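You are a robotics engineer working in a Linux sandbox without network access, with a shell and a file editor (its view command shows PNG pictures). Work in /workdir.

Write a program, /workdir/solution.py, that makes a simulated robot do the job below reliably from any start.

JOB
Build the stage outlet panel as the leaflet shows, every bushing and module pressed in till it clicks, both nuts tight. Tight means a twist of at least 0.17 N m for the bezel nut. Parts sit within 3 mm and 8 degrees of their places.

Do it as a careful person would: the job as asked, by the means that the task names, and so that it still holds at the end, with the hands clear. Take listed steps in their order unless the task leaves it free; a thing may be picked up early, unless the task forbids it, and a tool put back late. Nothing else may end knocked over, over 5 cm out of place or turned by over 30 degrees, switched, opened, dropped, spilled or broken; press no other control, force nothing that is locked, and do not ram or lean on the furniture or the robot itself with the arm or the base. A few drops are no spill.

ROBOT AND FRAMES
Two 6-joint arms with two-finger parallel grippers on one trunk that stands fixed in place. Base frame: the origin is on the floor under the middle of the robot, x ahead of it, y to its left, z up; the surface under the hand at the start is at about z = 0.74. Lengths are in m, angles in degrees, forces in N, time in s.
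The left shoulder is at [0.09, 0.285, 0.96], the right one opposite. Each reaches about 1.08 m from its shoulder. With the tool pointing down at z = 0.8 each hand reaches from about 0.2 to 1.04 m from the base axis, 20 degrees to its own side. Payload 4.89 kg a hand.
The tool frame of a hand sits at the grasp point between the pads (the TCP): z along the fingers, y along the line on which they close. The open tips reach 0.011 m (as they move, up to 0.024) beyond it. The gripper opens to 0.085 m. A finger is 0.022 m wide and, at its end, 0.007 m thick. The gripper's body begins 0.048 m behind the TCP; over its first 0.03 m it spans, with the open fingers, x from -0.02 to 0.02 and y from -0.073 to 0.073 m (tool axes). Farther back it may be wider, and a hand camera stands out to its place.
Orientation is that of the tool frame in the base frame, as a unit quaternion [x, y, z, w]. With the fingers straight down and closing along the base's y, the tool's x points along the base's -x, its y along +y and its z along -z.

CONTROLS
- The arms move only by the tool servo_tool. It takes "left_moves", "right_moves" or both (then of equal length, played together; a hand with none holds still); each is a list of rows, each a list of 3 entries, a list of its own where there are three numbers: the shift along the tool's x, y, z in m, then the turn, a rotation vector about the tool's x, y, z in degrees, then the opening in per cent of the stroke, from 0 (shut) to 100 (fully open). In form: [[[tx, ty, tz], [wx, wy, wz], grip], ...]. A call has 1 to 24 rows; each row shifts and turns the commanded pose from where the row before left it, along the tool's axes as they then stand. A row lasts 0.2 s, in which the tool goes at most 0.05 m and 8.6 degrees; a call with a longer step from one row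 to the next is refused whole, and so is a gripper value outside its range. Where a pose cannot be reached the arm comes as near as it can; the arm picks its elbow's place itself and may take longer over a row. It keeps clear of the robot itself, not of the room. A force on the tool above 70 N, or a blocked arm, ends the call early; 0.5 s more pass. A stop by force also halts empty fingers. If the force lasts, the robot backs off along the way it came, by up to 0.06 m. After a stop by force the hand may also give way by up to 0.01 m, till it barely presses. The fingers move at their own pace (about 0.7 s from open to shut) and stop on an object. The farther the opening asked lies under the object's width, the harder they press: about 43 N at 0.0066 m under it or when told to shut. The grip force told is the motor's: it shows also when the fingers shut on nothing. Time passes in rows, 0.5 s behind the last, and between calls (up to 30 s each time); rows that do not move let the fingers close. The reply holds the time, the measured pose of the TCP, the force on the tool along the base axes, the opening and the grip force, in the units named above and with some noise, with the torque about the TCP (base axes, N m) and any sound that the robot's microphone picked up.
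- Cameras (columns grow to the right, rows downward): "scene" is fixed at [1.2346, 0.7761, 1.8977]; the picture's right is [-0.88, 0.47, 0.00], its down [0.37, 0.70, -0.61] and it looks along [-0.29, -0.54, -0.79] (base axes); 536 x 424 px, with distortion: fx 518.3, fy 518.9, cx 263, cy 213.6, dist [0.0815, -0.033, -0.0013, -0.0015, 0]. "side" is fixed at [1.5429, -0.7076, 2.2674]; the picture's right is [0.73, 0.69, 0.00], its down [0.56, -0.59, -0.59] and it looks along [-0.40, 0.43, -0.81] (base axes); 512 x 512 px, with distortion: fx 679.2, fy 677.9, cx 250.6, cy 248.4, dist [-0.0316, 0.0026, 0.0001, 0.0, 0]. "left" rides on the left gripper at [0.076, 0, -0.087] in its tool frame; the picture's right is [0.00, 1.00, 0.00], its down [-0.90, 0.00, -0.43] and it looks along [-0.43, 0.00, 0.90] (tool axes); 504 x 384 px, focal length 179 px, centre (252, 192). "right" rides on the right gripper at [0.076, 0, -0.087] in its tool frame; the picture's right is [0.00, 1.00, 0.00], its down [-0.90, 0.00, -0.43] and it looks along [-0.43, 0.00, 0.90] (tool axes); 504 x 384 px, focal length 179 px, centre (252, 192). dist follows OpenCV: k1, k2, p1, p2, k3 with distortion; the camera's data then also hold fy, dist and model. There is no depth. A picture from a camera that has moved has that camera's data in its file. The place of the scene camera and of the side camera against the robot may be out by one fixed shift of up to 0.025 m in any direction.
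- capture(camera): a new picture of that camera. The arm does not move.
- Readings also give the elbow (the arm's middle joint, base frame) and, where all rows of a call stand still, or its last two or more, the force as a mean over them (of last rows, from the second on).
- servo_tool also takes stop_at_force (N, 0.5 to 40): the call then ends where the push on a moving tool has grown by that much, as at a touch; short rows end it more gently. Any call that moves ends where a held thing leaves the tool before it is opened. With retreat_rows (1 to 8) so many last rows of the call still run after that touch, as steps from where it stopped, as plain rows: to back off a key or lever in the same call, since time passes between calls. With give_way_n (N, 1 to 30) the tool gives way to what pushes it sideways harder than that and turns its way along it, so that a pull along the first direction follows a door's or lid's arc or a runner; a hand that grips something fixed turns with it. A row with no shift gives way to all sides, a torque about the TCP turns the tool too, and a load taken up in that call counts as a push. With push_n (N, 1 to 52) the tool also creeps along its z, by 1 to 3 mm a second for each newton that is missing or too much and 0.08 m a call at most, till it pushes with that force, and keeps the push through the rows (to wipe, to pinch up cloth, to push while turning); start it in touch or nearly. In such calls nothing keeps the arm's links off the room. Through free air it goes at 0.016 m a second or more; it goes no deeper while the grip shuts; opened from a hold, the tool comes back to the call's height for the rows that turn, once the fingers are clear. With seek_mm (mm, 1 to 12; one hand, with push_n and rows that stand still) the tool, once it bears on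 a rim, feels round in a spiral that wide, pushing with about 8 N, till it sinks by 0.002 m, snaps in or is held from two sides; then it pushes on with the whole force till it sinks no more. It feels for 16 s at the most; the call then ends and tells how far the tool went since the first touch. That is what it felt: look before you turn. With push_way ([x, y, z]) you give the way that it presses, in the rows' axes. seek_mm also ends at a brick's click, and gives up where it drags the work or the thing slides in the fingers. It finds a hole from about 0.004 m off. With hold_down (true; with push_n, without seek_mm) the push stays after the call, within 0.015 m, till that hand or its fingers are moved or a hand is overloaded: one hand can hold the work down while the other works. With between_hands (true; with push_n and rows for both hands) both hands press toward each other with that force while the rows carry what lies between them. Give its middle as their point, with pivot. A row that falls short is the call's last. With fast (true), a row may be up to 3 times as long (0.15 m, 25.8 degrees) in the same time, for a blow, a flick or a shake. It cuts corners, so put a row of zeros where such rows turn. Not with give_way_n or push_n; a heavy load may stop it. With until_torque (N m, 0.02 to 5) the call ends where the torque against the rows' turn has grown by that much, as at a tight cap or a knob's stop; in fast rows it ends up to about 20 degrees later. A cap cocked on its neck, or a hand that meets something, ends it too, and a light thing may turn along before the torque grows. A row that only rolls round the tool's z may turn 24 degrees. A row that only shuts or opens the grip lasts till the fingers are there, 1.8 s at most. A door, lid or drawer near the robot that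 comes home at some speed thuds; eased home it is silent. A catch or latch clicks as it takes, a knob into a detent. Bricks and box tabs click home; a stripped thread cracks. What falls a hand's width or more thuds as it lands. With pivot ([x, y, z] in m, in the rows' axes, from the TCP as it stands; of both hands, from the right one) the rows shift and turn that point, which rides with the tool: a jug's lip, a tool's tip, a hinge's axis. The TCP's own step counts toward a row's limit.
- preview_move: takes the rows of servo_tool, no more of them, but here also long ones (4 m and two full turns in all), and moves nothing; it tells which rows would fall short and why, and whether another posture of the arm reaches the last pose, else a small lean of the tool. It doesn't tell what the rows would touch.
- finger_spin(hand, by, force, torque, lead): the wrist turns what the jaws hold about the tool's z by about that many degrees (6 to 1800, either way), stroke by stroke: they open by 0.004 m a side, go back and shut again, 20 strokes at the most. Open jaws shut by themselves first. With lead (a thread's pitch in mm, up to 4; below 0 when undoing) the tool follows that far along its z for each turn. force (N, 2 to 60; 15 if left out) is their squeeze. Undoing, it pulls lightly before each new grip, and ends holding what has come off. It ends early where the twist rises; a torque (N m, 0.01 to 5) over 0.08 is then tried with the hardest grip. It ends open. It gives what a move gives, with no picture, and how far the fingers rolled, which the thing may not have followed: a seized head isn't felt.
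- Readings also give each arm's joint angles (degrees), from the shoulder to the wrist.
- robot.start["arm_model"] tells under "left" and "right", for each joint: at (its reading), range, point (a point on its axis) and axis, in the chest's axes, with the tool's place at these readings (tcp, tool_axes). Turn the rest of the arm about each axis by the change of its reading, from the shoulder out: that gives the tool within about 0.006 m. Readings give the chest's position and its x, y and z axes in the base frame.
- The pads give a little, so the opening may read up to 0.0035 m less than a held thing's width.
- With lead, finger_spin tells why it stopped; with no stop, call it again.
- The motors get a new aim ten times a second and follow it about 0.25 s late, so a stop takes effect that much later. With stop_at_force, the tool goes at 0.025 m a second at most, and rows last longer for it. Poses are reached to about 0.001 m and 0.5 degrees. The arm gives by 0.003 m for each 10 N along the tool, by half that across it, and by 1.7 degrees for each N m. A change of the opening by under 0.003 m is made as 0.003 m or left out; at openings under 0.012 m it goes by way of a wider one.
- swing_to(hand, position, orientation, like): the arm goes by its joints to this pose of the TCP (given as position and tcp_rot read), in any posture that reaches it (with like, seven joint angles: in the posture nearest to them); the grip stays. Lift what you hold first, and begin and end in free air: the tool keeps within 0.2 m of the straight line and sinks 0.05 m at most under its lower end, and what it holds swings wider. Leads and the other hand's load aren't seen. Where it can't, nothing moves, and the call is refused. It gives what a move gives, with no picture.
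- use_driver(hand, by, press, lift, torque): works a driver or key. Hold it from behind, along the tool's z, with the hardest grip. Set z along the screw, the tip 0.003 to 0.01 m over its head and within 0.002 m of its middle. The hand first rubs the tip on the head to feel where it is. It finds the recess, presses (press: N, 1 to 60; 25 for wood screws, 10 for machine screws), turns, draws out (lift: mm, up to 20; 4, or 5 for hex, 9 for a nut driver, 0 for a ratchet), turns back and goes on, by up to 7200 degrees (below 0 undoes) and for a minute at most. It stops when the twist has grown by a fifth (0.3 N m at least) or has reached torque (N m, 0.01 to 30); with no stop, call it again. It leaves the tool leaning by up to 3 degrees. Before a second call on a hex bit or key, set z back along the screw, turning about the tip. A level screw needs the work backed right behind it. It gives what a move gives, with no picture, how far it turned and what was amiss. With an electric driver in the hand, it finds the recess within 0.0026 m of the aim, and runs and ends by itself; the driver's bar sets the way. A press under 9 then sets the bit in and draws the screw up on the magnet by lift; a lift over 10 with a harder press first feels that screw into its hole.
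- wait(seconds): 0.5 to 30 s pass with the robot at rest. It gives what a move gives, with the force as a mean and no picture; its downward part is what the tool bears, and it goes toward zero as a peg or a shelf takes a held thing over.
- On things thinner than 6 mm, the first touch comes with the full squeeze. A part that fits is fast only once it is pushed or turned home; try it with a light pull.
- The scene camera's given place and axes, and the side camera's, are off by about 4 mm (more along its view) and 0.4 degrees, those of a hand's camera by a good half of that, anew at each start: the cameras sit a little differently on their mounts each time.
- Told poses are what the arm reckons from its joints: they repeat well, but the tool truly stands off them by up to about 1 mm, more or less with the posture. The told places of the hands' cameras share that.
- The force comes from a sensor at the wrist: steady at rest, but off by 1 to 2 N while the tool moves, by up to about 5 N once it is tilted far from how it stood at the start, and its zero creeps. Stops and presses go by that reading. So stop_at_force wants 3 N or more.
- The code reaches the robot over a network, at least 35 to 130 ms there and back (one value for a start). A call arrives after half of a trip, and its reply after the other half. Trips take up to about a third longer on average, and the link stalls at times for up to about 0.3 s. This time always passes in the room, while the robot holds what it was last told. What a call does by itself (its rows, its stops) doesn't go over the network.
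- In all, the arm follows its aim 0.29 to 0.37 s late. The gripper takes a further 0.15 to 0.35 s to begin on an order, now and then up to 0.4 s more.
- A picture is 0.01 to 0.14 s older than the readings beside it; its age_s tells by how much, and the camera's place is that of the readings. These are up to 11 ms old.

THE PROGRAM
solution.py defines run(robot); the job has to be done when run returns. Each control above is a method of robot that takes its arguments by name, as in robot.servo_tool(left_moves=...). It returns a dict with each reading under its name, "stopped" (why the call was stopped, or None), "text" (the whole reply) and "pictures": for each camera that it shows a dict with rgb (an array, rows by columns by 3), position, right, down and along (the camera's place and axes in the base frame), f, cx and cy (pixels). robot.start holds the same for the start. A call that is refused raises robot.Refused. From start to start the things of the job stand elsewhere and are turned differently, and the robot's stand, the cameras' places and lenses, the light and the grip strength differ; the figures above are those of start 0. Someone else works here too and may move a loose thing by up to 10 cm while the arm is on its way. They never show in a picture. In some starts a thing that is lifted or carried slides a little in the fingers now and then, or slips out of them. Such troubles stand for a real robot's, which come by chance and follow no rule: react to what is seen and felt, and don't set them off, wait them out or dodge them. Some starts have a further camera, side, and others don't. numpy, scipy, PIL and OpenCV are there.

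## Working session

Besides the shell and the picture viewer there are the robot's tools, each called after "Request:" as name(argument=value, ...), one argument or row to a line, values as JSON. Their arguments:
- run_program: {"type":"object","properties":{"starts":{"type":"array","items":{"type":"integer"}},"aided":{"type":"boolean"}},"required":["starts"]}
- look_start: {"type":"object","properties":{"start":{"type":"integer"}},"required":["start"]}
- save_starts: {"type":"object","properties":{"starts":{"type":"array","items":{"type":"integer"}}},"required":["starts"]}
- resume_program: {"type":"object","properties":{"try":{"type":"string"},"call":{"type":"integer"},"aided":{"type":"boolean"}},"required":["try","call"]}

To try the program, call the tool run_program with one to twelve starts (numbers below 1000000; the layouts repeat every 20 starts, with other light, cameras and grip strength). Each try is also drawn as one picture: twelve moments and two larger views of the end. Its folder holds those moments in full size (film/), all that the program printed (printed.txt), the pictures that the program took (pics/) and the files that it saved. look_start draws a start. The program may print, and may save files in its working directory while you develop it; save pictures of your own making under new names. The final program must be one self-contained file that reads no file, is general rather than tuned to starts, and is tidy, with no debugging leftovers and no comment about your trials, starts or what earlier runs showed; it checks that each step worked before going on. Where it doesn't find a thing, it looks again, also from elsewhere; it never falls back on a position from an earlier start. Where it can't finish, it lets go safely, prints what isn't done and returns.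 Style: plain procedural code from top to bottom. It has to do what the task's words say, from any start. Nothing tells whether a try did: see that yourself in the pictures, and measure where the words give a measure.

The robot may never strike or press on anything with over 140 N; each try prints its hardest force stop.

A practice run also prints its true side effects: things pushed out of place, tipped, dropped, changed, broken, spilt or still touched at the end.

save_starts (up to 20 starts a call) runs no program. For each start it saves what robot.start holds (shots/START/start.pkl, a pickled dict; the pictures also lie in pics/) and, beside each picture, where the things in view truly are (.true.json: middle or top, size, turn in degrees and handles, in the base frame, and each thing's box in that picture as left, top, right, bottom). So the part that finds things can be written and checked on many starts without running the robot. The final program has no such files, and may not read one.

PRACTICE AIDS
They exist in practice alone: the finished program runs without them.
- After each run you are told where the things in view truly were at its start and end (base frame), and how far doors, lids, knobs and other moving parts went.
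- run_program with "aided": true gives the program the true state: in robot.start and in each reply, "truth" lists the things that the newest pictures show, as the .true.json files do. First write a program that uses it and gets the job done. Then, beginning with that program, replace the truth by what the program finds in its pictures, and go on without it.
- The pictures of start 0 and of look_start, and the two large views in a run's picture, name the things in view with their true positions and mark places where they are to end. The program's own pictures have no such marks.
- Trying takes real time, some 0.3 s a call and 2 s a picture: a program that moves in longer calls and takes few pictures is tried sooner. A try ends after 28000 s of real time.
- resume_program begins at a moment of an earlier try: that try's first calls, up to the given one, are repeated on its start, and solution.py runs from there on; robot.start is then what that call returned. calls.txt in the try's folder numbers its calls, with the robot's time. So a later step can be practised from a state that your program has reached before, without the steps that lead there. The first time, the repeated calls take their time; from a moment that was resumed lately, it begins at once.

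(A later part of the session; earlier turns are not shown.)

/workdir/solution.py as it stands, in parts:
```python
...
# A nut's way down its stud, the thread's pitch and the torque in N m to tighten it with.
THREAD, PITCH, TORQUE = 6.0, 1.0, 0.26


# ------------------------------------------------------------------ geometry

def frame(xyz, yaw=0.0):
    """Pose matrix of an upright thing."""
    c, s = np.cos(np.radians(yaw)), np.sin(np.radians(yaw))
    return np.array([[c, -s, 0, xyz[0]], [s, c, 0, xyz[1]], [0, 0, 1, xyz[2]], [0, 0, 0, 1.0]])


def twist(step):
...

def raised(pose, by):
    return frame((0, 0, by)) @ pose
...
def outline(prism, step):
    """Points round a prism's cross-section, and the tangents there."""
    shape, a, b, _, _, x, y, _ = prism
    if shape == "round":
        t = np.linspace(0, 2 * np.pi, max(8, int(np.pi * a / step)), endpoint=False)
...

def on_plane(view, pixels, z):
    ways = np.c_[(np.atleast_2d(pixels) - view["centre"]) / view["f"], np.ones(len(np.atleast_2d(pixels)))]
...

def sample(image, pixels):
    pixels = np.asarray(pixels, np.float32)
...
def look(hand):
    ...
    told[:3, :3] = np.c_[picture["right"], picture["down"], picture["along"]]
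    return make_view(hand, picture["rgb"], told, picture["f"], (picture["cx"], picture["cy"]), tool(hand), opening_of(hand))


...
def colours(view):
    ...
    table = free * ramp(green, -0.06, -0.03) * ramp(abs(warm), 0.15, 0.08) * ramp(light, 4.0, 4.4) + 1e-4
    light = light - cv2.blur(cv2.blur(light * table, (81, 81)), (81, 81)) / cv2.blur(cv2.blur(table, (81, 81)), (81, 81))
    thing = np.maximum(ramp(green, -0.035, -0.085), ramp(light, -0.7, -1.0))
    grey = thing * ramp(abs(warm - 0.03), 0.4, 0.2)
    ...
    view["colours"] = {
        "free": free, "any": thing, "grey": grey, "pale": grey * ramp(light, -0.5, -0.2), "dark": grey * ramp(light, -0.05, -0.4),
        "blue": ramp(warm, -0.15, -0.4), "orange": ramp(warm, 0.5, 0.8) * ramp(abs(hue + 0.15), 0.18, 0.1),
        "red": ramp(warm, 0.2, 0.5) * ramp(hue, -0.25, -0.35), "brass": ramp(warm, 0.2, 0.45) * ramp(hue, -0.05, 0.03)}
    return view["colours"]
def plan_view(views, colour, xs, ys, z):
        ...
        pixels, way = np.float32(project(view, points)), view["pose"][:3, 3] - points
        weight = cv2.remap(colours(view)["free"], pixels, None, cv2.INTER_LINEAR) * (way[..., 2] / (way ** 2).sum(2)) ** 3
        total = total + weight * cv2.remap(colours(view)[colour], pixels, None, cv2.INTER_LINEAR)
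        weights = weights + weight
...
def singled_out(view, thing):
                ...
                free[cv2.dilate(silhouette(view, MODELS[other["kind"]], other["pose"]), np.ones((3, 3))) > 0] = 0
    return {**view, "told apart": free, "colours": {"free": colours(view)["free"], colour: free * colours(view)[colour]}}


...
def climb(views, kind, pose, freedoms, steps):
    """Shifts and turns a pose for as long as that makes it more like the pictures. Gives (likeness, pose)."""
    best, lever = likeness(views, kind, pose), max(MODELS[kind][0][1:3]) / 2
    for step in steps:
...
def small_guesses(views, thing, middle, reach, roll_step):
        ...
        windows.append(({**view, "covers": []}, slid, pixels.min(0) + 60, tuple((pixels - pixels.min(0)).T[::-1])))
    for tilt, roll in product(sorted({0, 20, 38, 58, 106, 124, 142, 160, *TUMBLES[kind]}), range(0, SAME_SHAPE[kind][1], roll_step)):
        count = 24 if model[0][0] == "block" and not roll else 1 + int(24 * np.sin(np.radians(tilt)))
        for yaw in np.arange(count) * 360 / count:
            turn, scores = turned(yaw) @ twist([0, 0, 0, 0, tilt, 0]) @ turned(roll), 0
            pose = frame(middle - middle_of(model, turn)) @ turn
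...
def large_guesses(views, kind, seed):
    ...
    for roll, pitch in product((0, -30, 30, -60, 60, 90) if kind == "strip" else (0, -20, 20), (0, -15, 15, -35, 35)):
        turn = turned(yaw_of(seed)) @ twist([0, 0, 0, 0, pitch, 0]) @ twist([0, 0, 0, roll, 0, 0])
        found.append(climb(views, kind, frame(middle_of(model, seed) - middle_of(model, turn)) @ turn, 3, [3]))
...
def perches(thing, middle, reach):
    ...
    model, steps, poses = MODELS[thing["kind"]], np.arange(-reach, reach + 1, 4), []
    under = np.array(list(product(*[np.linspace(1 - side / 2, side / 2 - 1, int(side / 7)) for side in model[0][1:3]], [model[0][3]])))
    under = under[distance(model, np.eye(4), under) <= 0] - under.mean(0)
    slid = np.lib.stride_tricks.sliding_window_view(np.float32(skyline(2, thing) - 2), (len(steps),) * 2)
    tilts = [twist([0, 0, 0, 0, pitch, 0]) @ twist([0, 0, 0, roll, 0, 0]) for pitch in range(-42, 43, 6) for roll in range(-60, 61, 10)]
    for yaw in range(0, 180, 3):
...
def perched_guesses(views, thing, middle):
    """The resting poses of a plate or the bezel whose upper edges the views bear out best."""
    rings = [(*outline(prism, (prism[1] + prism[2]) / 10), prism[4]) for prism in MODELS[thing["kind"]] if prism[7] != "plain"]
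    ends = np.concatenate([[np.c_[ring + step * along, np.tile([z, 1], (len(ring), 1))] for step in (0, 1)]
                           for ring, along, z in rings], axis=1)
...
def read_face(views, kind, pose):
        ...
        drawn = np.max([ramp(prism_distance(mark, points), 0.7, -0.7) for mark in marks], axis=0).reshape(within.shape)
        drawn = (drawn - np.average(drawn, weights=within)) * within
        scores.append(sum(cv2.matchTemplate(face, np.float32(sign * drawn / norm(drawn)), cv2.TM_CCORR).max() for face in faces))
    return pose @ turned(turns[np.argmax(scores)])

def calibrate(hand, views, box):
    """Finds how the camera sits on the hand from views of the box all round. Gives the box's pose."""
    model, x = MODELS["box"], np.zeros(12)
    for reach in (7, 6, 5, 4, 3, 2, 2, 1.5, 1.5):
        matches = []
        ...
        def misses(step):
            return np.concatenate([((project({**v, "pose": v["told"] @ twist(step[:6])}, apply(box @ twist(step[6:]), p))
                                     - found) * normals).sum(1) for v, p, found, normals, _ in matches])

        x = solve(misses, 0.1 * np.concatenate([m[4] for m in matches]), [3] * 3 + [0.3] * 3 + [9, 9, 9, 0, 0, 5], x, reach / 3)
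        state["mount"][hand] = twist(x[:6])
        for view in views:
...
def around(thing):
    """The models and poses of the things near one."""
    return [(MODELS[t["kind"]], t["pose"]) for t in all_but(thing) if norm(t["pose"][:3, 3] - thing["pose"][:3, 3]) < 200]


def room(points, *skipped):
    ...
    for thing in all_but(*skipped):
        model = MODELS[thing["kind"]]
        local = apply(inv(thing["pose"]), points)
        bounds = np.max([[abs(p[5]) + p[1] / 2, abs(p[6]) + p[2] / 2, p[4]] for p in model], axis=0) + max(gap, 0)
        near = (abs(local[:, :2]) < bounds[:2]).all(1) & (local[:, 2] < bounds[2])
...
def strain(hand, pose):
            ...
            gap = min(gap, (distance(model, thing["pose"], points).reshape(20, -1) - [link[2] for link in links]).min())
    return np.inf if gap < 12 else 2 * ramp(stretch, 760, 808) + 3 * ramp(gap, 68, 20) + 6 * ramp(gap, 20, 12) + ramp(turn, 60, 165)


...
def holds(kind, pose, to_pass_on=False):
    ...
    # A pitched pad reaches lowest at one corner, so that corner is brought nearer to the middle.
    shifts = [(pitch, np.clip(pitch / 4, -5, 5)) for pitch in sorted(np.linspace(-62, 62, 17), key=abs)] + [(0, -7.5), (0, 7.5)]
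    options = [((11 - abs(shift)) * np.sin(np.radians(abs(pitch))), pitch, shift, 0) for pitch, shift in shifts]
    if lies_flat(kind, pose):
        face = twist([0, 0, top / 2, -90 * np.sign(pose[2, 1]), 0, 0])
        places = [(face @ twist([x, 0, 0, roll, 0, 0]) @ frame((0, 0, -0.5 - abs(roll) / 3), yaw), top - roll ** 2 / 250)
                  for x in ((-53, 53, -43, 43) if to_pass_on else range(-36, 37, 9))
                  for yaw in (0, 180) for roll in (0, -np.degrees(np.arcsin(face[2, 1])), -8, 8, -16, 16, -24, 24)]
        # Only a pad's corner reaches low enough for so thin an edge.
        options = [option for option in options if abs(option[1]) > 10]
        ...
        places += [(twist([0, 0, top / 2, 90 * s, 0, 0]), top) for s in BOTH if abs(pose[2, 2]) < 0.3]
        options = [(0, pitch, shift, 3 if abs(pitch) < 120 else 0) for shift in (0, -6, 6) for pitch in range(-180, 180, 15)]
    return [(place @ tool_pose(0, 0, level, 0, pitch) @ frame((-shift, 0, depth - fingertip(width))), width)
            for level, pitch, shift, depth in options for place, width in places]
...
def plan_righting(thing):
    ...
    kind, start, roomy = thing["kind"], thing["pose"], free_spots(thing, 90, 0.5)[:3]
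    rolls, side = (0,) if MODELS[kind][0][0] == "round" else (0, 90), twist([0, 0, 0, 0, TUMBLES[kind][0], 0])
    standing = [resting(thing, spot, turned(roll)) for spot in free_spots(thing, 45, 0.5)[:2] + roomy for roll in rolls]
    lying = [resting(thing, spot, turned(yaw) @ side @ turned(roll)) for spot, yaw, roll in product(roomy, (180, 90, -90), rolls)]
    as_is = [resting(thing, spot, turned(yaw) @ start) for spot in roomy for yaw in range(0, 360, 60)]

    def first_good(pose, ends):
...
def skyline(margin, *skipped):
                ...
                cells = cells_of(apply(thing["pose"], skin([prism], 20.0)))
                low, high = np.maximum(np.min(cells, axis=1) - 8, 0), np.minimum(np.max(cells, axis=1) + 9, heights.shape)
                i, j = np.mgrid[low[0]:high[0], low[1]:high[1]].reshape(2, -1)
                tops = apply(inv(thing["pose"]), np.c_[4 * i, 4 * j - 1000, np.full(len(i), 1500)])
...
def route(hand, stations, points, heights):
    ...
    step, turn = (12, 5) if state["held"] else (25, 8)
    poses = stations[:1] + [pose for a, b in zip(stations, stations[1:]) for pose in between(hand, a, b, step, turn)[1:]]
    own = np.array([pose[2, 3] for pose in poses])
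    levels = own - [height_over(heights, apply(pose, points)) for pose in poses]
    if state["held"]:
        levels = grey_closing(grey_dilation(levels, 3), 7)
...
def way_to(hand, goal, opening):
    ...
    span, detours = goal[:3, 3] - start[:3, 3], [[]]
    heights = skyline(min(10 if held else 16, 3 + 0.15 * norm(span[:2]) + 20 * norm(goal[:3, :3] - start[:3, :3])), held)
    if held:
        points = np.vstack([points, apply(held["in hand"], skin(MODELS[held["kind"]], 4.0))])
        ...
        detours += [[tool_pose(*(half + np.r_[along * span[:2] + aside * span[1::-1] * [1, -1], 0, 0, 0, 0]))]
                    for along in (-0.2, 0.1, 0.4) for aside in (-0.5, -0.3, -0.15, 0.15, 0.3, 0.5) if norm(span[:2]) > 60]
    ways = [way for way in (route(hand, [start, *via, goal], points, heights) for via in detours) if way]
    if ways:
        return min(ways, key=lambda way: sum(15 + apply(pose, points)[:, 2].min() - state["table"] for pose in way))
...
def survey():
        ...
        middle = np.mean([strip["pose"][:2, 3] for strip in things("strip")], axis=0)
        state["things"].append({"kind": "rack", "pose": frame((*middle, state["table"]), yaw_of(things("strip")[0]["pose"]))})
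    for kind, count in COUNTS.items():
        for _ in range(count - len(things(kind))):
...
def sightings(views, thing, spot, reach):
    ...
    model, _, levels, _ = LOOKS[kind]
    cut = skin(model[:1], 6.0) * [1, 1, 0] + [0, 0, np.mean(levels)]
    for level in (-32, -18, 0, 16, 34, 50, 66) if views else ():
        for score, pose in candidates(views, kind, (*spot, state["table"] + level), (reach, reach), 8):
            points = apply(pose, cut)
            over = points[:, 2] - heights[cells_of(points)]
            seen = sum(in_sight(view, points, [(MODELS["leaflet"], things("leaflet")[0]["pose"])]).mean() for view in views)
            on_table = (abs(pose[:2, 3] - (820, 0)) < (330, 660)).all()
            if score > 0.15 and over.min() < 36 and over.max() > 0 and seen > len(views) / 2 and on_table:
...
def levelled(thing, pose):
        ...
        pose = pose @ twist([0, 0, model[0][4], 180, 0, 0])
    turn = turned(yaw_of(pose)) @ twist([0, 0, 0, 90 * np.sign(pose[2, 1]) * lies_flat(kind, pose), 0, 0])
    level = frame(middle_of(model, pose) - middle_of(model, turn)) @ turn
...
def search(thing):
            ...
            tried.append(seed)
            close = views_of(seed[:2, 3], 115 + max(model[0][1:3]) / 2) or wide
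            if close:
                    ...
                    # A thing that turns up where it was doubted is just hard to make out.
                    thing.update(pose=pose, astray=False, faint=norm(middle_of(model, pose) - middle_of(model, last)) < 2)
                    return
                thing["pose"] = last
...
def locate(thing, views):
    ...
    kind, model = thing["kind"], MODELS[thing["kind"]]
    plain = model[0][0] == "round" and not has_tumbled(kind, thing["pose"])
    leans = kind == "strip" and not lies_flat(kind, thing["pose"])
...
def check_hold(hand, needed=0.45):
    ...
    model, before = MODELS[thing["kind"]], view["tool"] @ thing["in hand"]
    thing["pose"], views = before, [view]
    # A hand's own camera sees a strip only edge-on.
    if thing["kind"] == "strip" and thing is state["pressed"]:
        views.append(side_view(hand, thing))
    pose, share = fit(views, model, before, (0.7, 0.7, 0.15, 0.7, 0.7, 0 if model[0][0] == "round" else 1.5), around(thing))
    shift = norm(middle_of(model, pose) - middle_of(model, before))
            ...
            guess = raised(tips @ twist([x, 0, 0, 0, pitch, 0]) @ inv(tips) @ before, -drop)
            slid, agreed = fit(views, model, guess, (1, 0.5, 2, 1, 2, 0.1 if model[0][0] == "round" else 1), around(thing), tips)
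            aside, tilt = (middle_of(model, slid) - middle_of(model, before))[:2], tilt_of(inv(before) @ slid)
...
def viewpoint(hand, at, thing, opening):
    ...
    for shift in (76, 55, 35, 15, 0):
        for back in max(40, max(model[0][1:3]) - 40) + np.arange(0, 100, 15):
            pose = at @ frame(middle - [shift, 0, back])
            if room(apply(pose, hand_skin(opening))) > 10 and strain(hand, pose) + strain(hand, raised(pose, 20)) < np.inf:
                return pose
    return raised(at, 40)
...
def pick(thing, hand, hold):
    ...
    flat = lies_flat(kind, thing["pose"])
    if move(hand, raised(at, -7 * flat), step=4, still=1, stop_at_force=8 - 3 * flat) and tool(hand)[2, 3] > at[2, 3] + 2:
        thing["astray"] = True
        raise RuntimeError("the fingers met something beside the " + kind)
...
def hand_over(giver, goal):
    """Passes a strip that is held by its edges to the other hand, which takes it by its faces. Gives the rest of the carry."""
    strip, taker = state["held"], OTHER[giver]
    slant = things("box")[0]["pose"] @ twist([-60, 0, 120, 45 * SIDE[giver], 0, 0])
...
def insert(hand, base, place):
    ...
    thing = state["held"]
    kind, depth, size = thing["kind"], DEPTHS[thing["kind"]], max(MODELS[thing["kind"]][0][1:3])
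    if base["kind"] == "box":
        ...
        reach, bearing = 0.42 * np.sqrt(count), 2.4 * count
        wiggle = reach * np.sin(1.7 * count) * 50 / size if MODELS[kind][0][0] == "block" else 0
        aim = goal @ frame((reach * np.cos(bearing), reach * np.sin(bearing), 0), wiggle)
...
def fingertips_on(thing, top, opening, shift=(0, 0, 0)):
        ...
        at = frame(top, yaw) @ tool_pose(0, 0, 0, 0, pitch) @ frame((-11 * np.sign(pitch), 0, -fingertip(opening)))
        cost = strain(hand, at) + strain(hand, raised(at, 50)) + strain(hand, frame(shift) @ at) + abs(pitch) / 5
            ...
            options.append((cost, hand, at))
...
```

```bash
cd /workdir && python3 - <<'E'
exec(open('tools/ed.py').read())
cut(30,'def on_plane(','def sample(','')
ed(20,'''    shape, a, b, _, _, x, y, _ = prism
''','''    shape, a, _, _, _, x, y, _ = prism
''','''def raised(pose, by):''','''def tilted(pitch, roll=0.0):
    """Pose matrix of a turn about x by the roll and then about y by the pitch."""
    return twist([0, 0, 0, 0, pitch, 0]) @ twist([0, 0, 0, roll, 0, 0])


def raised(pose, by):''')
ed(10,'''THREAD, PITCH, TORQUE = 6.0, 1.0, 0.26

''','''THREAD, PITCH, TORQUE = 6.0, 1.0, 0.26


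def is_round(kind):
    return MODELS[kind][0][0] == "round"


def size_of(kind):
    return max(MODELS[kind][0][1:3])

''')
ed(40,'''    return make_view(hand, picture["rgb"], told, picture["f"], (picture["cx"], picture["cy"]), tool(hand), opening_of(hand))
''','''    centre = picture["cx"], picture["cy"]
    return make_view(hand, picture["rgb"], told, picture["f"], centre, tool(hand), opening_of(hand))
''')
ed(50,'''    light = light - cv2.blur(cv2.blur(light * table, (81, 81)), (81, 81)) / cv2.blur(cv2.blur(table, (81, 81)), (81, 81))
''','''    light = light - np.divide(*[cv2.blur(cv2.blur(image, (81, 81)), (81, 81)) for image in (light * table, table)])
''','''        "free": free, "any": thing, "grey": grey, "pale": grey * ramp(light, -0.5, -0.2), "dark": grey * ramp(light, -0.05, -0.4),
''','''        "free": free, "any": thing, "grey": grey,
        "pale": grey * ramp(light, -0.5, -0.2), "dark": grey * ramp(light, -0.05, -0.4),
''','''        weight = cv2.remap(colours(view)["free"], pixels, None, cv2.INTER_LINEAR) * (way[..., 2] / (way ** 2).sum(2)) ** 3
''','''        nearness = (way[..., 2] / (way ** 2).sum(2)) ** 3
        weight = cv2.remap(colours(view)["free"], pixels, None, cv2.INTER_LINEAR) * nearness
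''','''    return {**view, "told apart": free, "colours": {"free": colours(view)["free"], colour: free * colours(view)[colour]}}
''','''    maps = {"free": colours(view)["free"], colour: free * colours(view)[colour]}
    return {**view, "told apart": free, "colours": maps}
''','''    for tilt, roll in product(sorted({0, 20, 38, 58, 106, 124, 142, 160, *TUMBLES[kind]}), range(0, SAME_SHAPE[kind][1], roll_step)):
        count = 24 if model[0][0] == "block" and not roll else 1 + int(24 * np.sin(np.radians(tilt)))
''','''    tilts = sorted({0, 20, 38, 58, 106, 124, 142, 160, *TUMBLES[kind]})
    for tilt, roll in product(tilts, range(0, SAME_SHAPE[kind][1], roll_step)):
        count = 1 + int(24 * np.sin(np.radians(tilt))) if is_round(kind) or roll else 24
''','turned(yaw) @ twist([0, 0, 0, 0, tilt, 0]) @ turned(roll)','turned(yaw) @ tilted(tilt) @ turned(roll)',
'''turned(yaw_of(seed)) @ twist([0, 0, 0, 0, pitch, 0]) @ twist([0, 0, 0, roll, 0, 0])''','turned(yaw_of(seed)) @ tilted(pitch, roll)',
'''    under = np.array(list(product(*[np.linspace(1 - side / 2, side / 2 - 1, int(side / 7)) for side in model[0][1:3]], [model[0][3]])))
''','''    xs, ys = [np.linspace(1 - side / 2, side / 2 - 1, int(side / 7)) for side in model[0][1:3]]
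    under = np.array(list(product(xs, ys, [model[0][3]])))
''','''[twist([0, 0, 0, 0, pitch, 0]) @ twist([0, 0, 0, roll, 0, 0]) for pitch''','[tilted(pitch, roll) for pitch',
'''    rings = [(*outline(prism, (prism[1] + prism[2]) / 10), prism[4]) for prism in MODELS[thing["kind"]] if prism[7] != "plain"]
''','''    rings = [(*outline(p, (p[1] + p[2]) / 10), p[4]) for p in MODELS[thing["kind"]] if p[7] != "plain"]
''','''        drawn = (drawn - np.average(drawn, weights=within)) * within
        scores.append(sum(cv2.matchTemplate(face, np.float32(sign * drawn / norm(drawn)), cv2.TM_CCORR).max() for face in faces))
''','''        drawn = np.float32(sign * (drawn - np.average(drawn, weights=within)) * within)
        scores.append(sum(cv2.matchTemplate(face, drawn / norm(drawn), cv2.TM_CCORR).max() for face in faces))
''','''            return np.concatenate([((project({**v, "pose": v["told"] @ twist(step[:6])}, apply(box @ twist(step[6:]), p))
                                     - found) * normals).sum(1) for v, p, found, normals, _ in matches])

        x = solve(misses, 0.1 * np.concatenate([m[4] for m in matches]), [3] * 3 + [0.3] * 3 + [9, 9, 9, 0, 0, 5], x, reach / 3)
''','''            seat, pose = twist(step[:6]), box @ twist(step[6:])
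            return np.concatenate([((project({**v, "pose": v["told"] @ seat}, apply(pose, p)) - found) * normals).sum(1)
                                   for v, p, found, normals, _ in matches])

        x = solve(misses, 0.1 * np.concatenate([m[4] for m in matches]), spreads, x, reach / 3)
''','''    model, x = MODELS["box"], np.zeros(12)
''','''    model, x, spreads = MODELS["box"], np.zeros(12), [3, 3, 3, 0.3, 0.3, 0.3] + [9, 9, 9, 0, 0, 5]
''','likeness(views, kind, pose), max(MODELS[kind][0][1:3]) / 2','likeness(views, kind, pose), size_of(kind) / 2')
ed(60,'''    return [(MODELS[t["kind"]], t["pose"]) for t in all_but(thing) if norm(t["pose"][:3, 3] - thing["pose"][:3, 3]) < 200]
''','''    return [(MODELS[t["kind"]], t["pose"]) for t in all_but(thing) if norm((t["pose"] - thing["pose"])[:3, 3]) < 200]
''','''    return np.inf if gap < 12 else 2 * ramp(stretch, 760, 808) + 3 * ramp(gap, 68, 20) + 6 * ramp(gap, 20, 12) + ramp(turn, 60, 165)
''','''    if gap < 12:
        return np.inf
    return 2 * ramp(stretch, 760, 808) + 3 * ramp(gap, 68, 20) + 6 * ramp(gap, 20, 12) + ramp(turn, 60, 165)
''','''    shifts = [(pitch, np.clip(pitch / 4, -5, 5)) for pitch in sorted(np.linspace(-62, 62, 17), key=abs)] + [(0, -7.5), (0, 7.5)]
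''','''    pitches = sorted(np.linspace(-62, 62, 17), key=abs)
    shifts = [(pitch, np.clip(pitch / 4, -5, 5)) for pitch in pitches] + [(0, -7.5), (0, 7.5)]
''','''        places = [(face @ twist([x, 0, 0, roll, 0, 0]) @ frame((0, 0, -0.5 - abs(roll) / 3), yaw), top - roll ** 2 / 250)
                  for x in ((-53, 53, -43, 43) if to_pass_on else range(-36, 37, 9))
                  for yaw in (0, 180) for roll in (0, -np.degrees(np.arcsin(face[2, 1])), -8, 8, -16, 16, -24, 24)]
''','''        xs = (-53, 53, -43, 43) if to_pass_on else range(-36, 37, 9)
        rolls = 0, -np.degrees(np.arcsin(face[2, 1])), -8, 8, -16, 16, -24, 24
        places = [(face @ twist([x, 0, 0, roll, 0, 0]) @ frame((0, 0, -0.5 - abs(roll) / 3), yaw),
                   top - roll ** 2 / 250) for x, yaw, roll in product(xs, (0, 180), rolls)]
''','''        options = [(0, pitch, shift, 3 if abs(pitch) < 120 else 0) for shift in (0, -6, 6) for pitch in range(-180, 180, 15)]
''','''        options = [(0, pitch, shift, 3 * (abs(pitch) < 120)) for shift in (0, -6, 6) for pitch in range(-180, 180, 15)]
''','''    rolls, side = (0,) if MODELS[kind][0][0] == "round" else (0, 90), twist([0, 0, 0, 0, TUMBLES[kind][0], 0])
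''','''    rolls, side = (0,) if is_round(kind) else (0, 90), tilted(TUMBLES[kind][0])
''','''    lying = [resting(thing, spot, turned(yaw) @ side @ turned(roll)) for spot, yaw, roll in product(roomy, (180, 90, -90), rolls)]
''','''    lying = [resting(thing, spot, turned(yaw) @ side @ turned(roll))
             for spot, yaw, roll in product(roomy, (180, 90, -90), rolls)]
''','''                low, high = np.maximum(np.min(cells, axis=1) - 8, 0), np.minimum(np.max(cells, axis=1) + 9, heights.shape)
''','''                low, high = np.clip([np.min(cells, axis=1) - 8, np.max(cells, axis=1) + 9], 0, heights.shape)
''','''    poses = stations[:1] + [pose for a, b in zip(stations, stations[1:]) for pose in between(hand, a, b, step, turn)[1:]]
''','''    poses = stations[:1]
    for start, end in zip(stations, stations[1:]):
        poses += between(hand, start, end, step, turn)[1:]
''','''    heights = skyline(min(10 if held else 16, 3 + 0.15 * norm(span[:2]) + 20 * norm(goal[:3, :3] - start[:3, :3])), held)
''','''    heights = skyline(min(10 if held else 16, 3 + 0.15 * norm(span[:2]) + 20 * norm((goal - start)[:3, :3])), held)
''','''                    for along in (-0.2, 0.1, 0.4) for aside in (-0.5, -0.3, -0.15, 0.15, 0.3, 0.5) if norm(span[:2]) > 60]
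''','''                    for along in (-0.2, 0.1, 0.4) for aside in (-0.5, -0.3, -0.15, 0.15, 0.3, 0.5)
                    if norm(span[:2]) > 60]
''')
ed(70,'''        state["things"].append({"kind": "rack", "pose": frame((*middle, state["table"]), yaw_of(things("strip")[0]["pose"]))})
''','''        pose = frame((*middle, state["table"]), yaw_of(things("strip")[0]["pose"]))
        state["things"].append({"kind": "rack", "pose": pose})
''','''            seen = sum(in_sight(view, points, [(MODELS["leaflet"], things("leaflet")[0]["pose"])]).mean() for view in views)
''','''            seen = sum(in_sight(view, points, [leaflet]).mean() for view in views)
''','''    cut = skin(model[:1], 6.0) * [1, 1, 0] + [0, 0, np.mean(levels)]
''','''    cut = skin(model[:1], 6.0) * [1, 1, 0] + [0, 0, np.mean(levels)]
    leaflet = MODELS["leaflet"], things("leaflet")[0]["pose"]
''','''                    thing.update(pose=pose, astray=False, faint=norm(middle_of(model, pose) - middle_of(model, last)) < 2)
''','''                    faint = norm(middle_of(model, pose) - middle_of(model, last)) < 2
                    thing.update(pose=pose, astray=False, faint=faint)
''','turned(yaw_of(pose)) @ twist([0, 0, 0, 90 * np.sign(pose[2, 1]) * lies_flat(kind, pose), 0, 0])','turned(yaw_of(pose)) @ tilted(0, 90 * np.sign(pose[2, 1]) * lies_flat(kind, pose))',
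'115 + max(model[0][1:3]) / 2','115 + size_of(kind) / 2',
'''    thing["pose"], views = before, [view]
''','''    thing["pose"], views, turns = before, [view], not is_round(thing["kind"])
''','0.7, 0.7, 0 if model[0][0] == "round" else 1.5)','0.7, 0.7, 1.5 * turns)','2, 0.1 if model[0][0] == "round" else 1)','2, 1 if turns else 0.1)',
'plain = model[0][0] == "round" and','plain = is_round(kind) and')
ed(80,'''    model = MODELS[thing["kind"]]
    middle = apply(inv(at) @ thing["pose"], [0, 0, model[0][4]])
''','''    middle = apply(inv(at) @ thing["pose"], [0, 0, MODELS[thing["kind"]][0][4]])
''','max(40, max(model[0][1:3]) - 40)','max(40, size_of(thing["kind"]) - 40)',
'''            if room(apply(pose, hand_skin(opening))) > 10 and strain(hand, pose) + strain(hand, raised(pose, 20)) < np.inf:
''','''            in_reach = strain(hand, pose) + strain(hand, raised(pose, 20)) < np.inf
            if in_reach and room(apply(pose, hand_skin(opening))) > 10:
''','''    if move(hand, raised(at, -7 * flat), step=4, still=1, stop_at_force=8 - 3 * flat) and tool(hand)[2, 3] > at[2, 3] + 2:
''','''    stopped = move(hand, raised(at, -7 * flat), step=4, still=1, stop_at_force=5 if flat else 8)
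    if stopped and tool(hand)[2, 3] > at[2, 3] + 2:
''','''    """Passes a strip that is held by its edges to the other hand, which takes it by its faces. Gives the rest of the carry."""
''','''    """Passes a strip held by its edges to the other hand, which takes it by its faces. Gives the rest of the carry."""
''','''        cost = strain(hand, at) + strain(hand, raised(at, 50)) + strain(hand, frame(shift) @ at) + abs(pitch) / 5
        if cost < options[-1][0] and min(room(apply(pose, hand_skin(opening)), thing) for pose in (at, frame(shift) @ at)) > 1:
''','''        end = frame(shift) @ at
        cost = strain(hand, at) + strain(hand, raised(at, 50)) + strain(hand, end) + abs(pitch) / 5
        if cost < options[-1][0] and min(room(apply(pose, hand_skin(opening)), thing) for pose in (at, end)) > 1:
''','''        by = 900 if tight else np.clip(360 * (gap - 1) / PITCH, 30, 900)
        reply = note(state["robot"].finger_spin(hand=hand, by=float(by), force=20, torque=TORQUE if tight else 0.08, lead=PITCH))
''','''        by, torque = (900, TORQUE) if tight else (np.clip(360 * (gap - 1) / PITCH, 30, 900), 0.08)
        reply = note(state["robot"].finger_spin(hand=hand, by=float(by), force=20, torque=torque, lead=PITCH))
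''','DEPTHS[thing["kind"]], max(MODELS[thing["kind"]][0][1:3])','DEPTHS[thing["kind"]], size_of(thing["kind"])',
'''wiggle = reach * np.sin(1.7 * count) * 50 / size if MODELS[kind][0][0] == "block" else 0''','wiggle = 0 if is_round(kind) else reach * np.sin(1.7 * count) * 50 / size')
cut(90,'def is_at(','def mount(','''def is_at(thing, goal):
    """Whether a thing lies in its place, though it may not be pressed home yet."""
    kind, off = thing["kind"], inv(goal) @ thing["pose"]
    faces_right = kind in ("bushing", "nut") or abs(wrap(yaw_of(off), 180 if kind == "strip" else 360)) < 4
    return norm(off[:2, 3]) < 3 and -9 < off[2, 3] < 2.5 and tilt_of(off) < 300 / size_of(kind) and faces_right


''')
ed(90,'except (RuntimeError, state["robot"].Refused)','except (RuntimeError, ValueError, cv2.error, state["robot"].Refused)')
E
grep -n "on_plane" -r dev tools | head -3; python3 tools/mk.py final; awk 'length>120' solution.py; grep -n "#" solution.py | cut -c1-150; cp -r src src_v7; python3 tools/mk.py
```

```text
14:# ------------------------------------------------------------------ shapes
15:# A model is a list of upright prisms, with z = 0 at the thing's foot. A "solid" has edges to look for and a
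16:# "plain" one has none; a "hole" goes through the solids; a "mark" is only an outline.
63:# How things look from above: the shape, the colour, two heights within it and the yaws to try.
79:# The marks that tell which way a module faces, and whether they are lighter or darker than the face.
85:# Where the fingers may take an upright thing: x, y, the pads' lowest z, the tool's yaw and the width there.
98:# The turns that leave a thing as it was, and those that leave its shape as it was.
102:# The tilts at which a small thing can come to rest after a fall; the first is on its side.
105:# How far a thing goes into its place from the first touch.
109:# A nut's way down its stud, the thread's pitch and the torque in N m to tighten it with.
121:# ------------------------------------------------------------------ geometry
262:# ------------------------------------------------------------------ fitting models to pictures
333:    # Edges that run close together blur into one, so they count for less.
381:# ------------------------------------------------------------------ arms
533:# ------------------------------------------------------------------ finding things
841:# ------------------------------------------------------------------ planning
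901:    # A pitched pad reaches lowest at one corner, so that corner is brought nearer to the middle.
911:        # Only a pad's corner reaches low enough for so thin an edge.
1129:# ------------------------------------------------------------------ looking
1273:                # An audio module hardly stands out from its plate.
1280:                    # A thing that turns up where it was doubted is just hard to make out.
1330:    # A hand's own camera sees a strip only edge-on.
1353:# ------------------------------------------------------------------ handling
1390:    # The fingers come down in the plane of their pads.
1392:    # A flat strip is so low that the fingertips feel for what it lies on.
1409:    # The fingers have centred it.
1443:        # The pads bring the strip into their own plane.
1606:# ------------------------------------------------------------------ the job
1658:        # A strip stands better where it came from than on the bare table.
1709:    # One nut alone would lever the bezel up, so both are run down first; the first one tightened is checked again.
```

```bash
cd /workdir && cat dev/drop.py | head -20; python3 tools/mk.py extra=dev/drop.py
```

```text
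_KINDS=globals().get('_KINDS') or list(COUNTS)
_m2=move; _dropped=set()
def move(hand,*poses,**k):
    fr=_sys._getframe(1); t=state['held']
    if t and fr.f_code.co_name=='travel' and fr.f_back.f_code.co_name=='insert' and t['kind'] in _KINDS and _D['step'] not in _dropped:
        _dropped.add(_D['step']); rng=np.random.default_rng(int(abs(state['box']['left'][0,3])*1e6)%99991+_D['step'])
        n=int(rng.integers(1,max(2,len(poses)-1)))
        _m2(hand,*poses[:n],step=20); _move(hand,*poses[n:n+3],opening=t['width']+9,step=20,still=1)
        _p('DROP',t['kind'],_ps(tool(hand)@t['in hand'])); lose()
    o=_move(hand,*poses,**k); _line(fr.f_code.co_name,hand); return o
_pp=persist; _print=lambda *a:None
def persist(step,*a):
    if step is not mount: return _pp(step,*a)
    try: ok=_pp(step,*a)
    except KeyboardInterrupt:
        if _D['step']>_LAST: raise
        ok=False
    except Exception:
        _p(_tb.format_exc().replace('Traceback','TRACE')); ok=False
    if not ok:
```

Request:
run_program(
  starts=[44,45,46,47],
  aided=true,
)

```text
start 44: the program ran to its end; ended at 2292 s after 828 calls; force stops 0; side effects: none; picture: runs/031_start44/film.png
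truly, at the start (base frame, m): barrier strip middle [0.935, -0.275, 0.765], turned 90.0 degrees; barrier strip middle [0.895, -0.275, 0.765], turned 90.0 degrees; power faceplate middle [0.951, 0.277, 0.751], turned 82.0 degrees; audio faceplate middle [0.923, 0.416, 0.751], turned 90.0 degrees; data faceplate middle [0.885, 0.185, 0.751], turned 84.0 degrees; panel bezel middle [0.748, -0.327, 0.745], turned 80.0 degrees; cable bushing middle [0.779, -0.091, 0.749], turned 75.0 degrees; cable bushing middle [0.728, -0.076, 0.749], turned 93.0 degrees; cable bushing middle [0.713, -0.005, 0.749], turned 123.0 degrees; power module middle [0.758, 0.138, 0.756], turned 119.0 degrees; power module middle [0.683, 0.183, 0.756], turned 73.0 degrees; audio module middle [0.81, 0.317, 0.756], turned 89.0 degrees; audio module middle [0.764, 0.328, 0.756], turned 60.0 degrees; audio module middle [0.773, 0.219, 0.756], turned 88.0 degrees; audio module middle [0.674, 0.312, 0.756], turned 60.0 degrees; data module middle [0.657, 0.267, 0.756], turned 92.0 degrees
truly, at the end (base frame, m): barrier strip middle [0.864, 0.032, 0.775], turned 0.0 degrees; barrier strip middle [0.857, -0.034, 0.782], turned 95.0 degrees; power faceplate middle [0.951, 0.277, 0.751], turned 82.0 degrees; audio faceplate middle [0.923, 0.416, 0.751], turned 90.0 degrees; data faceplate middle [0.863, 0.192, 0.752], turned -82.0 degrees; panel bezel middle [0.745, -0.328, 0.745], turned 82.0 degrees; cable bushing middle [0.865, -0.062, 0.757], turned -5.0 degrees; cable bushing middle [0.865, 0.062, 0.757], turned 3.0 degrees; cable bushing middle [0.865, 0.0, 0.757], turned 150.0 degrees; power module middle [0.758, 0.138, 0.756], turned 119.0 degrees; power module middle [0.683, 0.183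, 0.756], turned 73.0 degrees; audio module middle [0.81, 0.317, 0.756], turned 89.0 degrees; audio module middle [0.764, 0.328, 0.756], turned 60.0 degrees; audio module middle [0.773, 0.219, 0.756], turned 88.0 degrees; audio module middle [0.674, 0.312, 0.756], turned 60.0 degrees; data module middle [0.657, 0.267, 0.756], turned 92.0 degrees

start 45: the program ran to its end; ended at 3156 s after 1435 calls; force stops 0; side effects: none; picture: runs/031_start45/film.png
truly, at the start (base frame, m): barrier strip middle [0.935, -0.275, 0.765], turned 90.0 degrees; barrier strip middle [0.895, -0.275, 0.765], turned 90.0 degrees; power faceplate middle [0.89, 0.295, 0.751], turned 90.0 degrees; audio faceplate middle [0.954, 0.405, 0.751], turned 115.0 degrees; data faceplate middle [0.942, 0.21, 0.751], turned 97.0 degrees; panel bezel middle [0.747, -0.272, 0.745], turned 86.0 degrees; cable bushing middle [0.775, -0.105, 0.749], turned 112.0 degrees; cable bushing middle [0.771, -0.023, 0.749], turned 90.0 degrees; cable bushing middle [0.724, 0.063, 0.749], turned 95.0 degrees; power module middle [0.75, 0.153, 0.756], turned 76.0 degrees; power module middle [0.671, 0.119, 0.756], turned 94.0 degrees; audio module middle [0.779, 0.23, 0.756], turned 119.0 degrees; audio module middle [0.641, 0.244, 0.756], turned 68.0 degrees; audio module middle [0.672, 0.191, 0.756], turned 91.0 degrees; audio module middle [0.68, 0.324, 0.756], turned 60.0 degrees; data module middle [0.832, 0.435, 0.756], turned 67.0 degrees
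truly, at the end (base frame, m): barrier strip middle [0.865, -0.031, 0.776], turned 180.0 degrees; barrier strip middle [0.92, -0.162, 0.752], turned -76.0 degrees; power faceplate middle [0.865, -0.062, 0.801], turned 90.0 degrees; audio faceplate middle [0.866, 0.001, 0.801], turned 90.0 degrees; data faceplate middle [0.866, 0.062, 0.801], turned 90.0 degrees; panel bezel middle [0.864, 0.0, 0.805], turned 90.0 degrees; cable bushing middle [0.865, 0.0, 0.757], turned -93.0 degrees; cable bushing middle [0.865, 0.062, 0.757], turned 0.0 degrees; cable bushing middle [0.865, -0.062, 0.757], turned -52.0 degrees; power module middle [0.901, -0.062, 0.795], turned 90.0 degrees; power module middle [0.829, -0.062, 0.795], turned 90.0 degrees; audio module middle [0.83, -0.013, 0.795], turned 96.0 degrees; audio module middle [1.025, -0.08, 0.752], turned -120.0 degrees; audio module middle [0.902, 0.016, 0.795], turned 94.0 degrees; audio module middle [0.902, -0.013, 0.795], turned 89.0 degrees; data module middle [0.83, 0.062, 0.795], turned 90.0 degrees

start 46: the program ran to its end; ended at 2856 s after 1212 calls; force stops 0; side effects: none; picture: runs/031_start46/film.png
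truly, at the start (base frame, m): barrier strip middle [0.935, -0.275, 0.765], turned 90.0 degrees; barrier strip middle [0.895, -0.275, 0.765], turned 90.0 degrees; power faceplate middle [0.875, 0.294, 0.751], turned 87.0 degrees; audio faceplate middle [0.943, 0.375, 0.751], turned 89.0 degrees; data faceplate middle [0.885, 0.196, 0.751], turned 97.0 degrees; panel bezel middle [0.73, -0.317, 0.745], turned 94.0 degrees; cable bushing middle [0.714, -0.051, 0.749], turned 80.0 degrees; cable bushing middle [0.766, -0.123, 0.749], turned 108.0 degrees; cable bushing middle [0.777, 0.015, 0.749], turned 93.0 degrees; power module middle [0.766, 0.125, 0.756], turned 95.0 degrees; power module middle [0.671, 0.127, 0.756], turned 67.0 degrees; audio module middle [0.734, 0.192, 0.756], turned 112.0 degrees; audio module middle [0.664, 0.196, 0.756], turned 95.0 degrees; audio module middle [0.769, 0.324, 0.756], turned 59.0 degrees; audio module middle [0.595, 0.285, 0.756], turned 118.0 degrees; data module middle [0.651, 0.268, 0.756], turned 75.0 degrees
truly, at the end (base frame, m): barrier strip middle [0.864, 0.031, 0.776], turned 0.0 degrees; barrier strip middle [0.865, -0.031, 0.776], turned 0.0 degrees; power faceplate middle [0.864, -0.061, 0.801], turned 90.0 degrees; audio faceplate middle [0.866, 0.0, 0.801], turned 90.0 degrees; data faceplate middle [0.864, 0.061, 0.801], turned 90.0 degrees; panel bezel middle [0.864, 0.0, 0.805], turned 90.0 degrees; cable bushing middle [0.865, 0.062, 0.757], turned -11.0 degrees; cable bushing middle [0.865, -0.062, 0.757], turned 150.0 degrees; cable bushing middle [0.865, 0.0, 0.757], turned 60.0 degrees; power module middle [0.9, -0.061, 0.795], turned 90.0 degrees; power module middle [0.828, -0.061, 0.795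], turned 91.0 degrees; audio module middle [0.902, -0.014, 0.795], turned 91.0 degrees; audio module middle [0.83, -0.015, 0.795], turned 90.0 degrees; audio module middle [0.902, 0.015, 0.795], turned 90.0 degrees; audio module middle [0.83, 0.014, 0.795], turned 90.0 degrees; data module middle [0.828, 0.061, 0.794], turned 90.0 degrees

start 47: the program ran to its end; ended at 1329 s after 557 calls; force stops 0; side effects: none; picture: runs/031_start47/film.png
truly, at the start (base frame, m): barrier strip middle [0.935, -0.275, 0.765], turned 90.0 degrees; barrier strip middle [0.895, -0.275, 0.765], turned 90.0 degrees; power faceplate middle [0.956, 0.297, 0.751], turned 92.0 degrees; audio faceplate middle [0.923, 0.426, 0.751], turned 95.0 degrees; data faceplate middle [1.013, 0.134, 0.751], turned 76.0 degrees; panel bezel middle [0.752, -0.301, 0.745], turned 86.0 degrees; cable bushing middle [0.681, -0.071, 0.749], turned 109.0 degrees; cable bushing middle [0.779, -0.044, 0.749], turned 88.0 degrees; cable bushing middle [0.71, 0.007, 0.749], turned 108.0 degrees; power module middle [0.828, 0.209, 0.756], turned 73.0 degrees; power module middle [0.685, 0.193, 0.756], turned 122.0 degrees; audio module middle [0.853, 0.146, 0.756], turned 92.0 degrees; audio module middle [0.842, 0.336, 0.756], turned 88.0 degrees; audio module middle [0.834, 0.286, 0.756], turned 112.0 degrees; audio module middle [0.721, 0.326, 0.756], turned 60.0 degrees; data module middle [0.784, 0.298, 0.756], turned 108.0 degrees
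truly, at the end (base frame, m): barrier strip middle [0.865, 0.031, 0.776], turned 0.0 degrees; barrier strip middle [0.865, -0.031, 0.776], turned 0.0 degrees; power faceplate middle [0.956, 0.297, 0.751], turned 92.0 degrees; audio faceplate middle [0.923, 0.426, 0.751], turned 95.0 degrees; data faceplate middle [1.095, 0.151, 0.751], turned 74.0 degrees; panel bezel middle [0.753, -0.301, 0.745], turned 85.0 degrees; cable bushing middle [0.865, -0.062, 0.757], turned 17.0 degrees; cable bushing middle [0.865, 0.0, 0.757], turned 147.0 degrees; cable bushing middle [0.865, 0.062, 0.757], turned 52.0 degrees; power module middle [0.828, 0.209, 0.756], turned 73.0 degrees; power module middle [0.685, 0.193, 0.756], turned 122.0 degrees; audio module middle [0.853, 0.146, 0.756], turned 92.0 degrees; audio module middle [0.842, 0.336, 0.756], turned 88.0 degrees; audio module middle [0.834, 0.286, 0.756], turned 112.0 degrees; audio module middle [0.721, 0.326, 0.756], turned 60.0 degrees; data module middle [0.784, 0.298, 0.756], turned 108.0 degrees
```

```bash
cd /workdir; python3 tools/sum.py 031; grep -h -A8 "TRACE" runs/031*/log.txt | head -30; ls runs/031_start44/pics | wc -l
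```

```text
## 031_start44
1 bushing : OUT x10 (671,46,748 t55 1.20)
2 bushing : OUT (866,-62,750 t1 1.13)
3 bushing : OUT (910,-4,774 t178 1.04)
4 strip : OUT (844,-259,744 t81 1.21)
5 strip : notthere (844,-260,743 t81 1.18) fingers missed  (841,-260,743 t80 1.26) fingers missed  (842,-258,739 t76 0.85 ERR4 t102) DRAG (887,-250,752 t104 1.15) notthere (848,-251,742 t76 1.18) ... OUT FAILED
6 data : OUT x14 notthere x14 FAILED
## 031_start45
1 bushing : OUT (832,47,764 t54 1.09)
2 bushing : OUT (847,-17,774 t178 1.14) sits askew in fingers
3 bushing : OUT (753,-436,748 t55 1.16)
4 strip : OUT (856,-1,772 t105 1.26) other hand missed  right arm has no clear right arm has no clear right arm has no clear right arm has no clear right arm has no clear right arm has no clear right arm has no clear ... right arm has no clear FAILED
5 strip : OUT (934,-138,774 t93 1.20) OUT (936,-274,746 t9 1.10)
6 data : OUT (924,203,740 t0 1.13)
7 audio : OUT x1 (889,89,806 t13 1.07)
8 power : OUT (885,229,740 t0 1.12) notthere (865,-63,793 t3 1.00)
9 audio : OUT (858,190,750 t81 1.06)
10 audio : OUT (1022,-80,750 t82 1.11) OUT (792,203,750 t81 1.08) SLID
11 audio : OUT (725,24,740 t1 1.19)
12 audio : DRAG (1026,-89,750 t82 1.09) DRAG (1035,-93,750 t82 1.09) DRAG there is no hold on  (1035,-93,749 t82 1.11) DRAG there is no hold on  (1035,-93,750 t82 1.12) ... there is no hold on  FAILED
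13 data : OUT (780,374,740 t0 1.16 ERR80 t0)
14 data : OUT (818,162,748 t82 1.06)
15 power : OUT (842,-29,808 t22 1.16)
16 power : OUT (695,74,740 t0 1.27)
17 bezel : OUT (815,-112,786 t19 1.19) x1 (901,-167,752 t90 1.12)
18 nut : OUT (866,-159,738 t5 1.21)
19 nut : OUT (789,90,809 t2 1.28)
22 screw : The panel is built and
## 031_start46
1 bushing : OUT (830,-18,774 t178 1.09)
2 bushing : OUT (778,-48,740 t2 1.11)
3 bushing : OUT (803,123,756 t2 1.06) DRAG (804,124,756 t30 1.11)
4 strip : SLID OUT (886,-176,749 t84 1.18)
5 strip : OUT (826,8,784 t71 1.17)
6 data : OUT (853,158,748 t18 1.06)
7 audio : OUT (869,281,757 t6 1.03)
8 power : OUT (874,284,740 t0 1.14)
9 audio : OUT (763,211,740 t1 1.17)
10 audio : OUT (789,297,740 t1 1.14)
11 audio : OUT (717,76,740 t1 1.16)
12 audio : OUT (657,243,749 t81 0.98) notthere (700,393,749 t81 1.05)
13 data : OUT (791,224,740 t1 1.23)
14 data : notthere (652,271,740 t0 1.22) OUT (709,247,750 t81 1.08)
15 power : OUT (754,-16,740 t1 1.27)
16 power : OUT (765,-38,755 t79 1.12)
17 bezel : OUT (815,-62,788 t24 1.18)
18 nut : OUT (850,-286,739 t1 1.22)
19 nut : OUT (717,78,739 t2 1.25)
22 screw : The panel is built and
## 031_start47
1 bushing : OUT (734,39,740 t1 1.21)
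2 bushing : OUT (772,-38,758 t178 0.97)
3 bushing : SLID OUT (715,467,740 t1 1.20) OUT (747,202,740 t0 1.20)
4 strip : OUT (849,-183,757 t100 1.03)
5 strip : OUT (849,-22,779 t90 1.18) left arm has no clear  notthere (766,400,741 t89 1.26) OUT (766,406,741 t89 1.21)
6 data : notthere (1095,151,739 t1 1.17) DRAG there is no hold on  (1095,151,739 t1 1.15) DRAG there is no hold on  (1095,151,740 t1 1.12) DRAG there is no hold on  ... there is no hold on  FAILED
650
```

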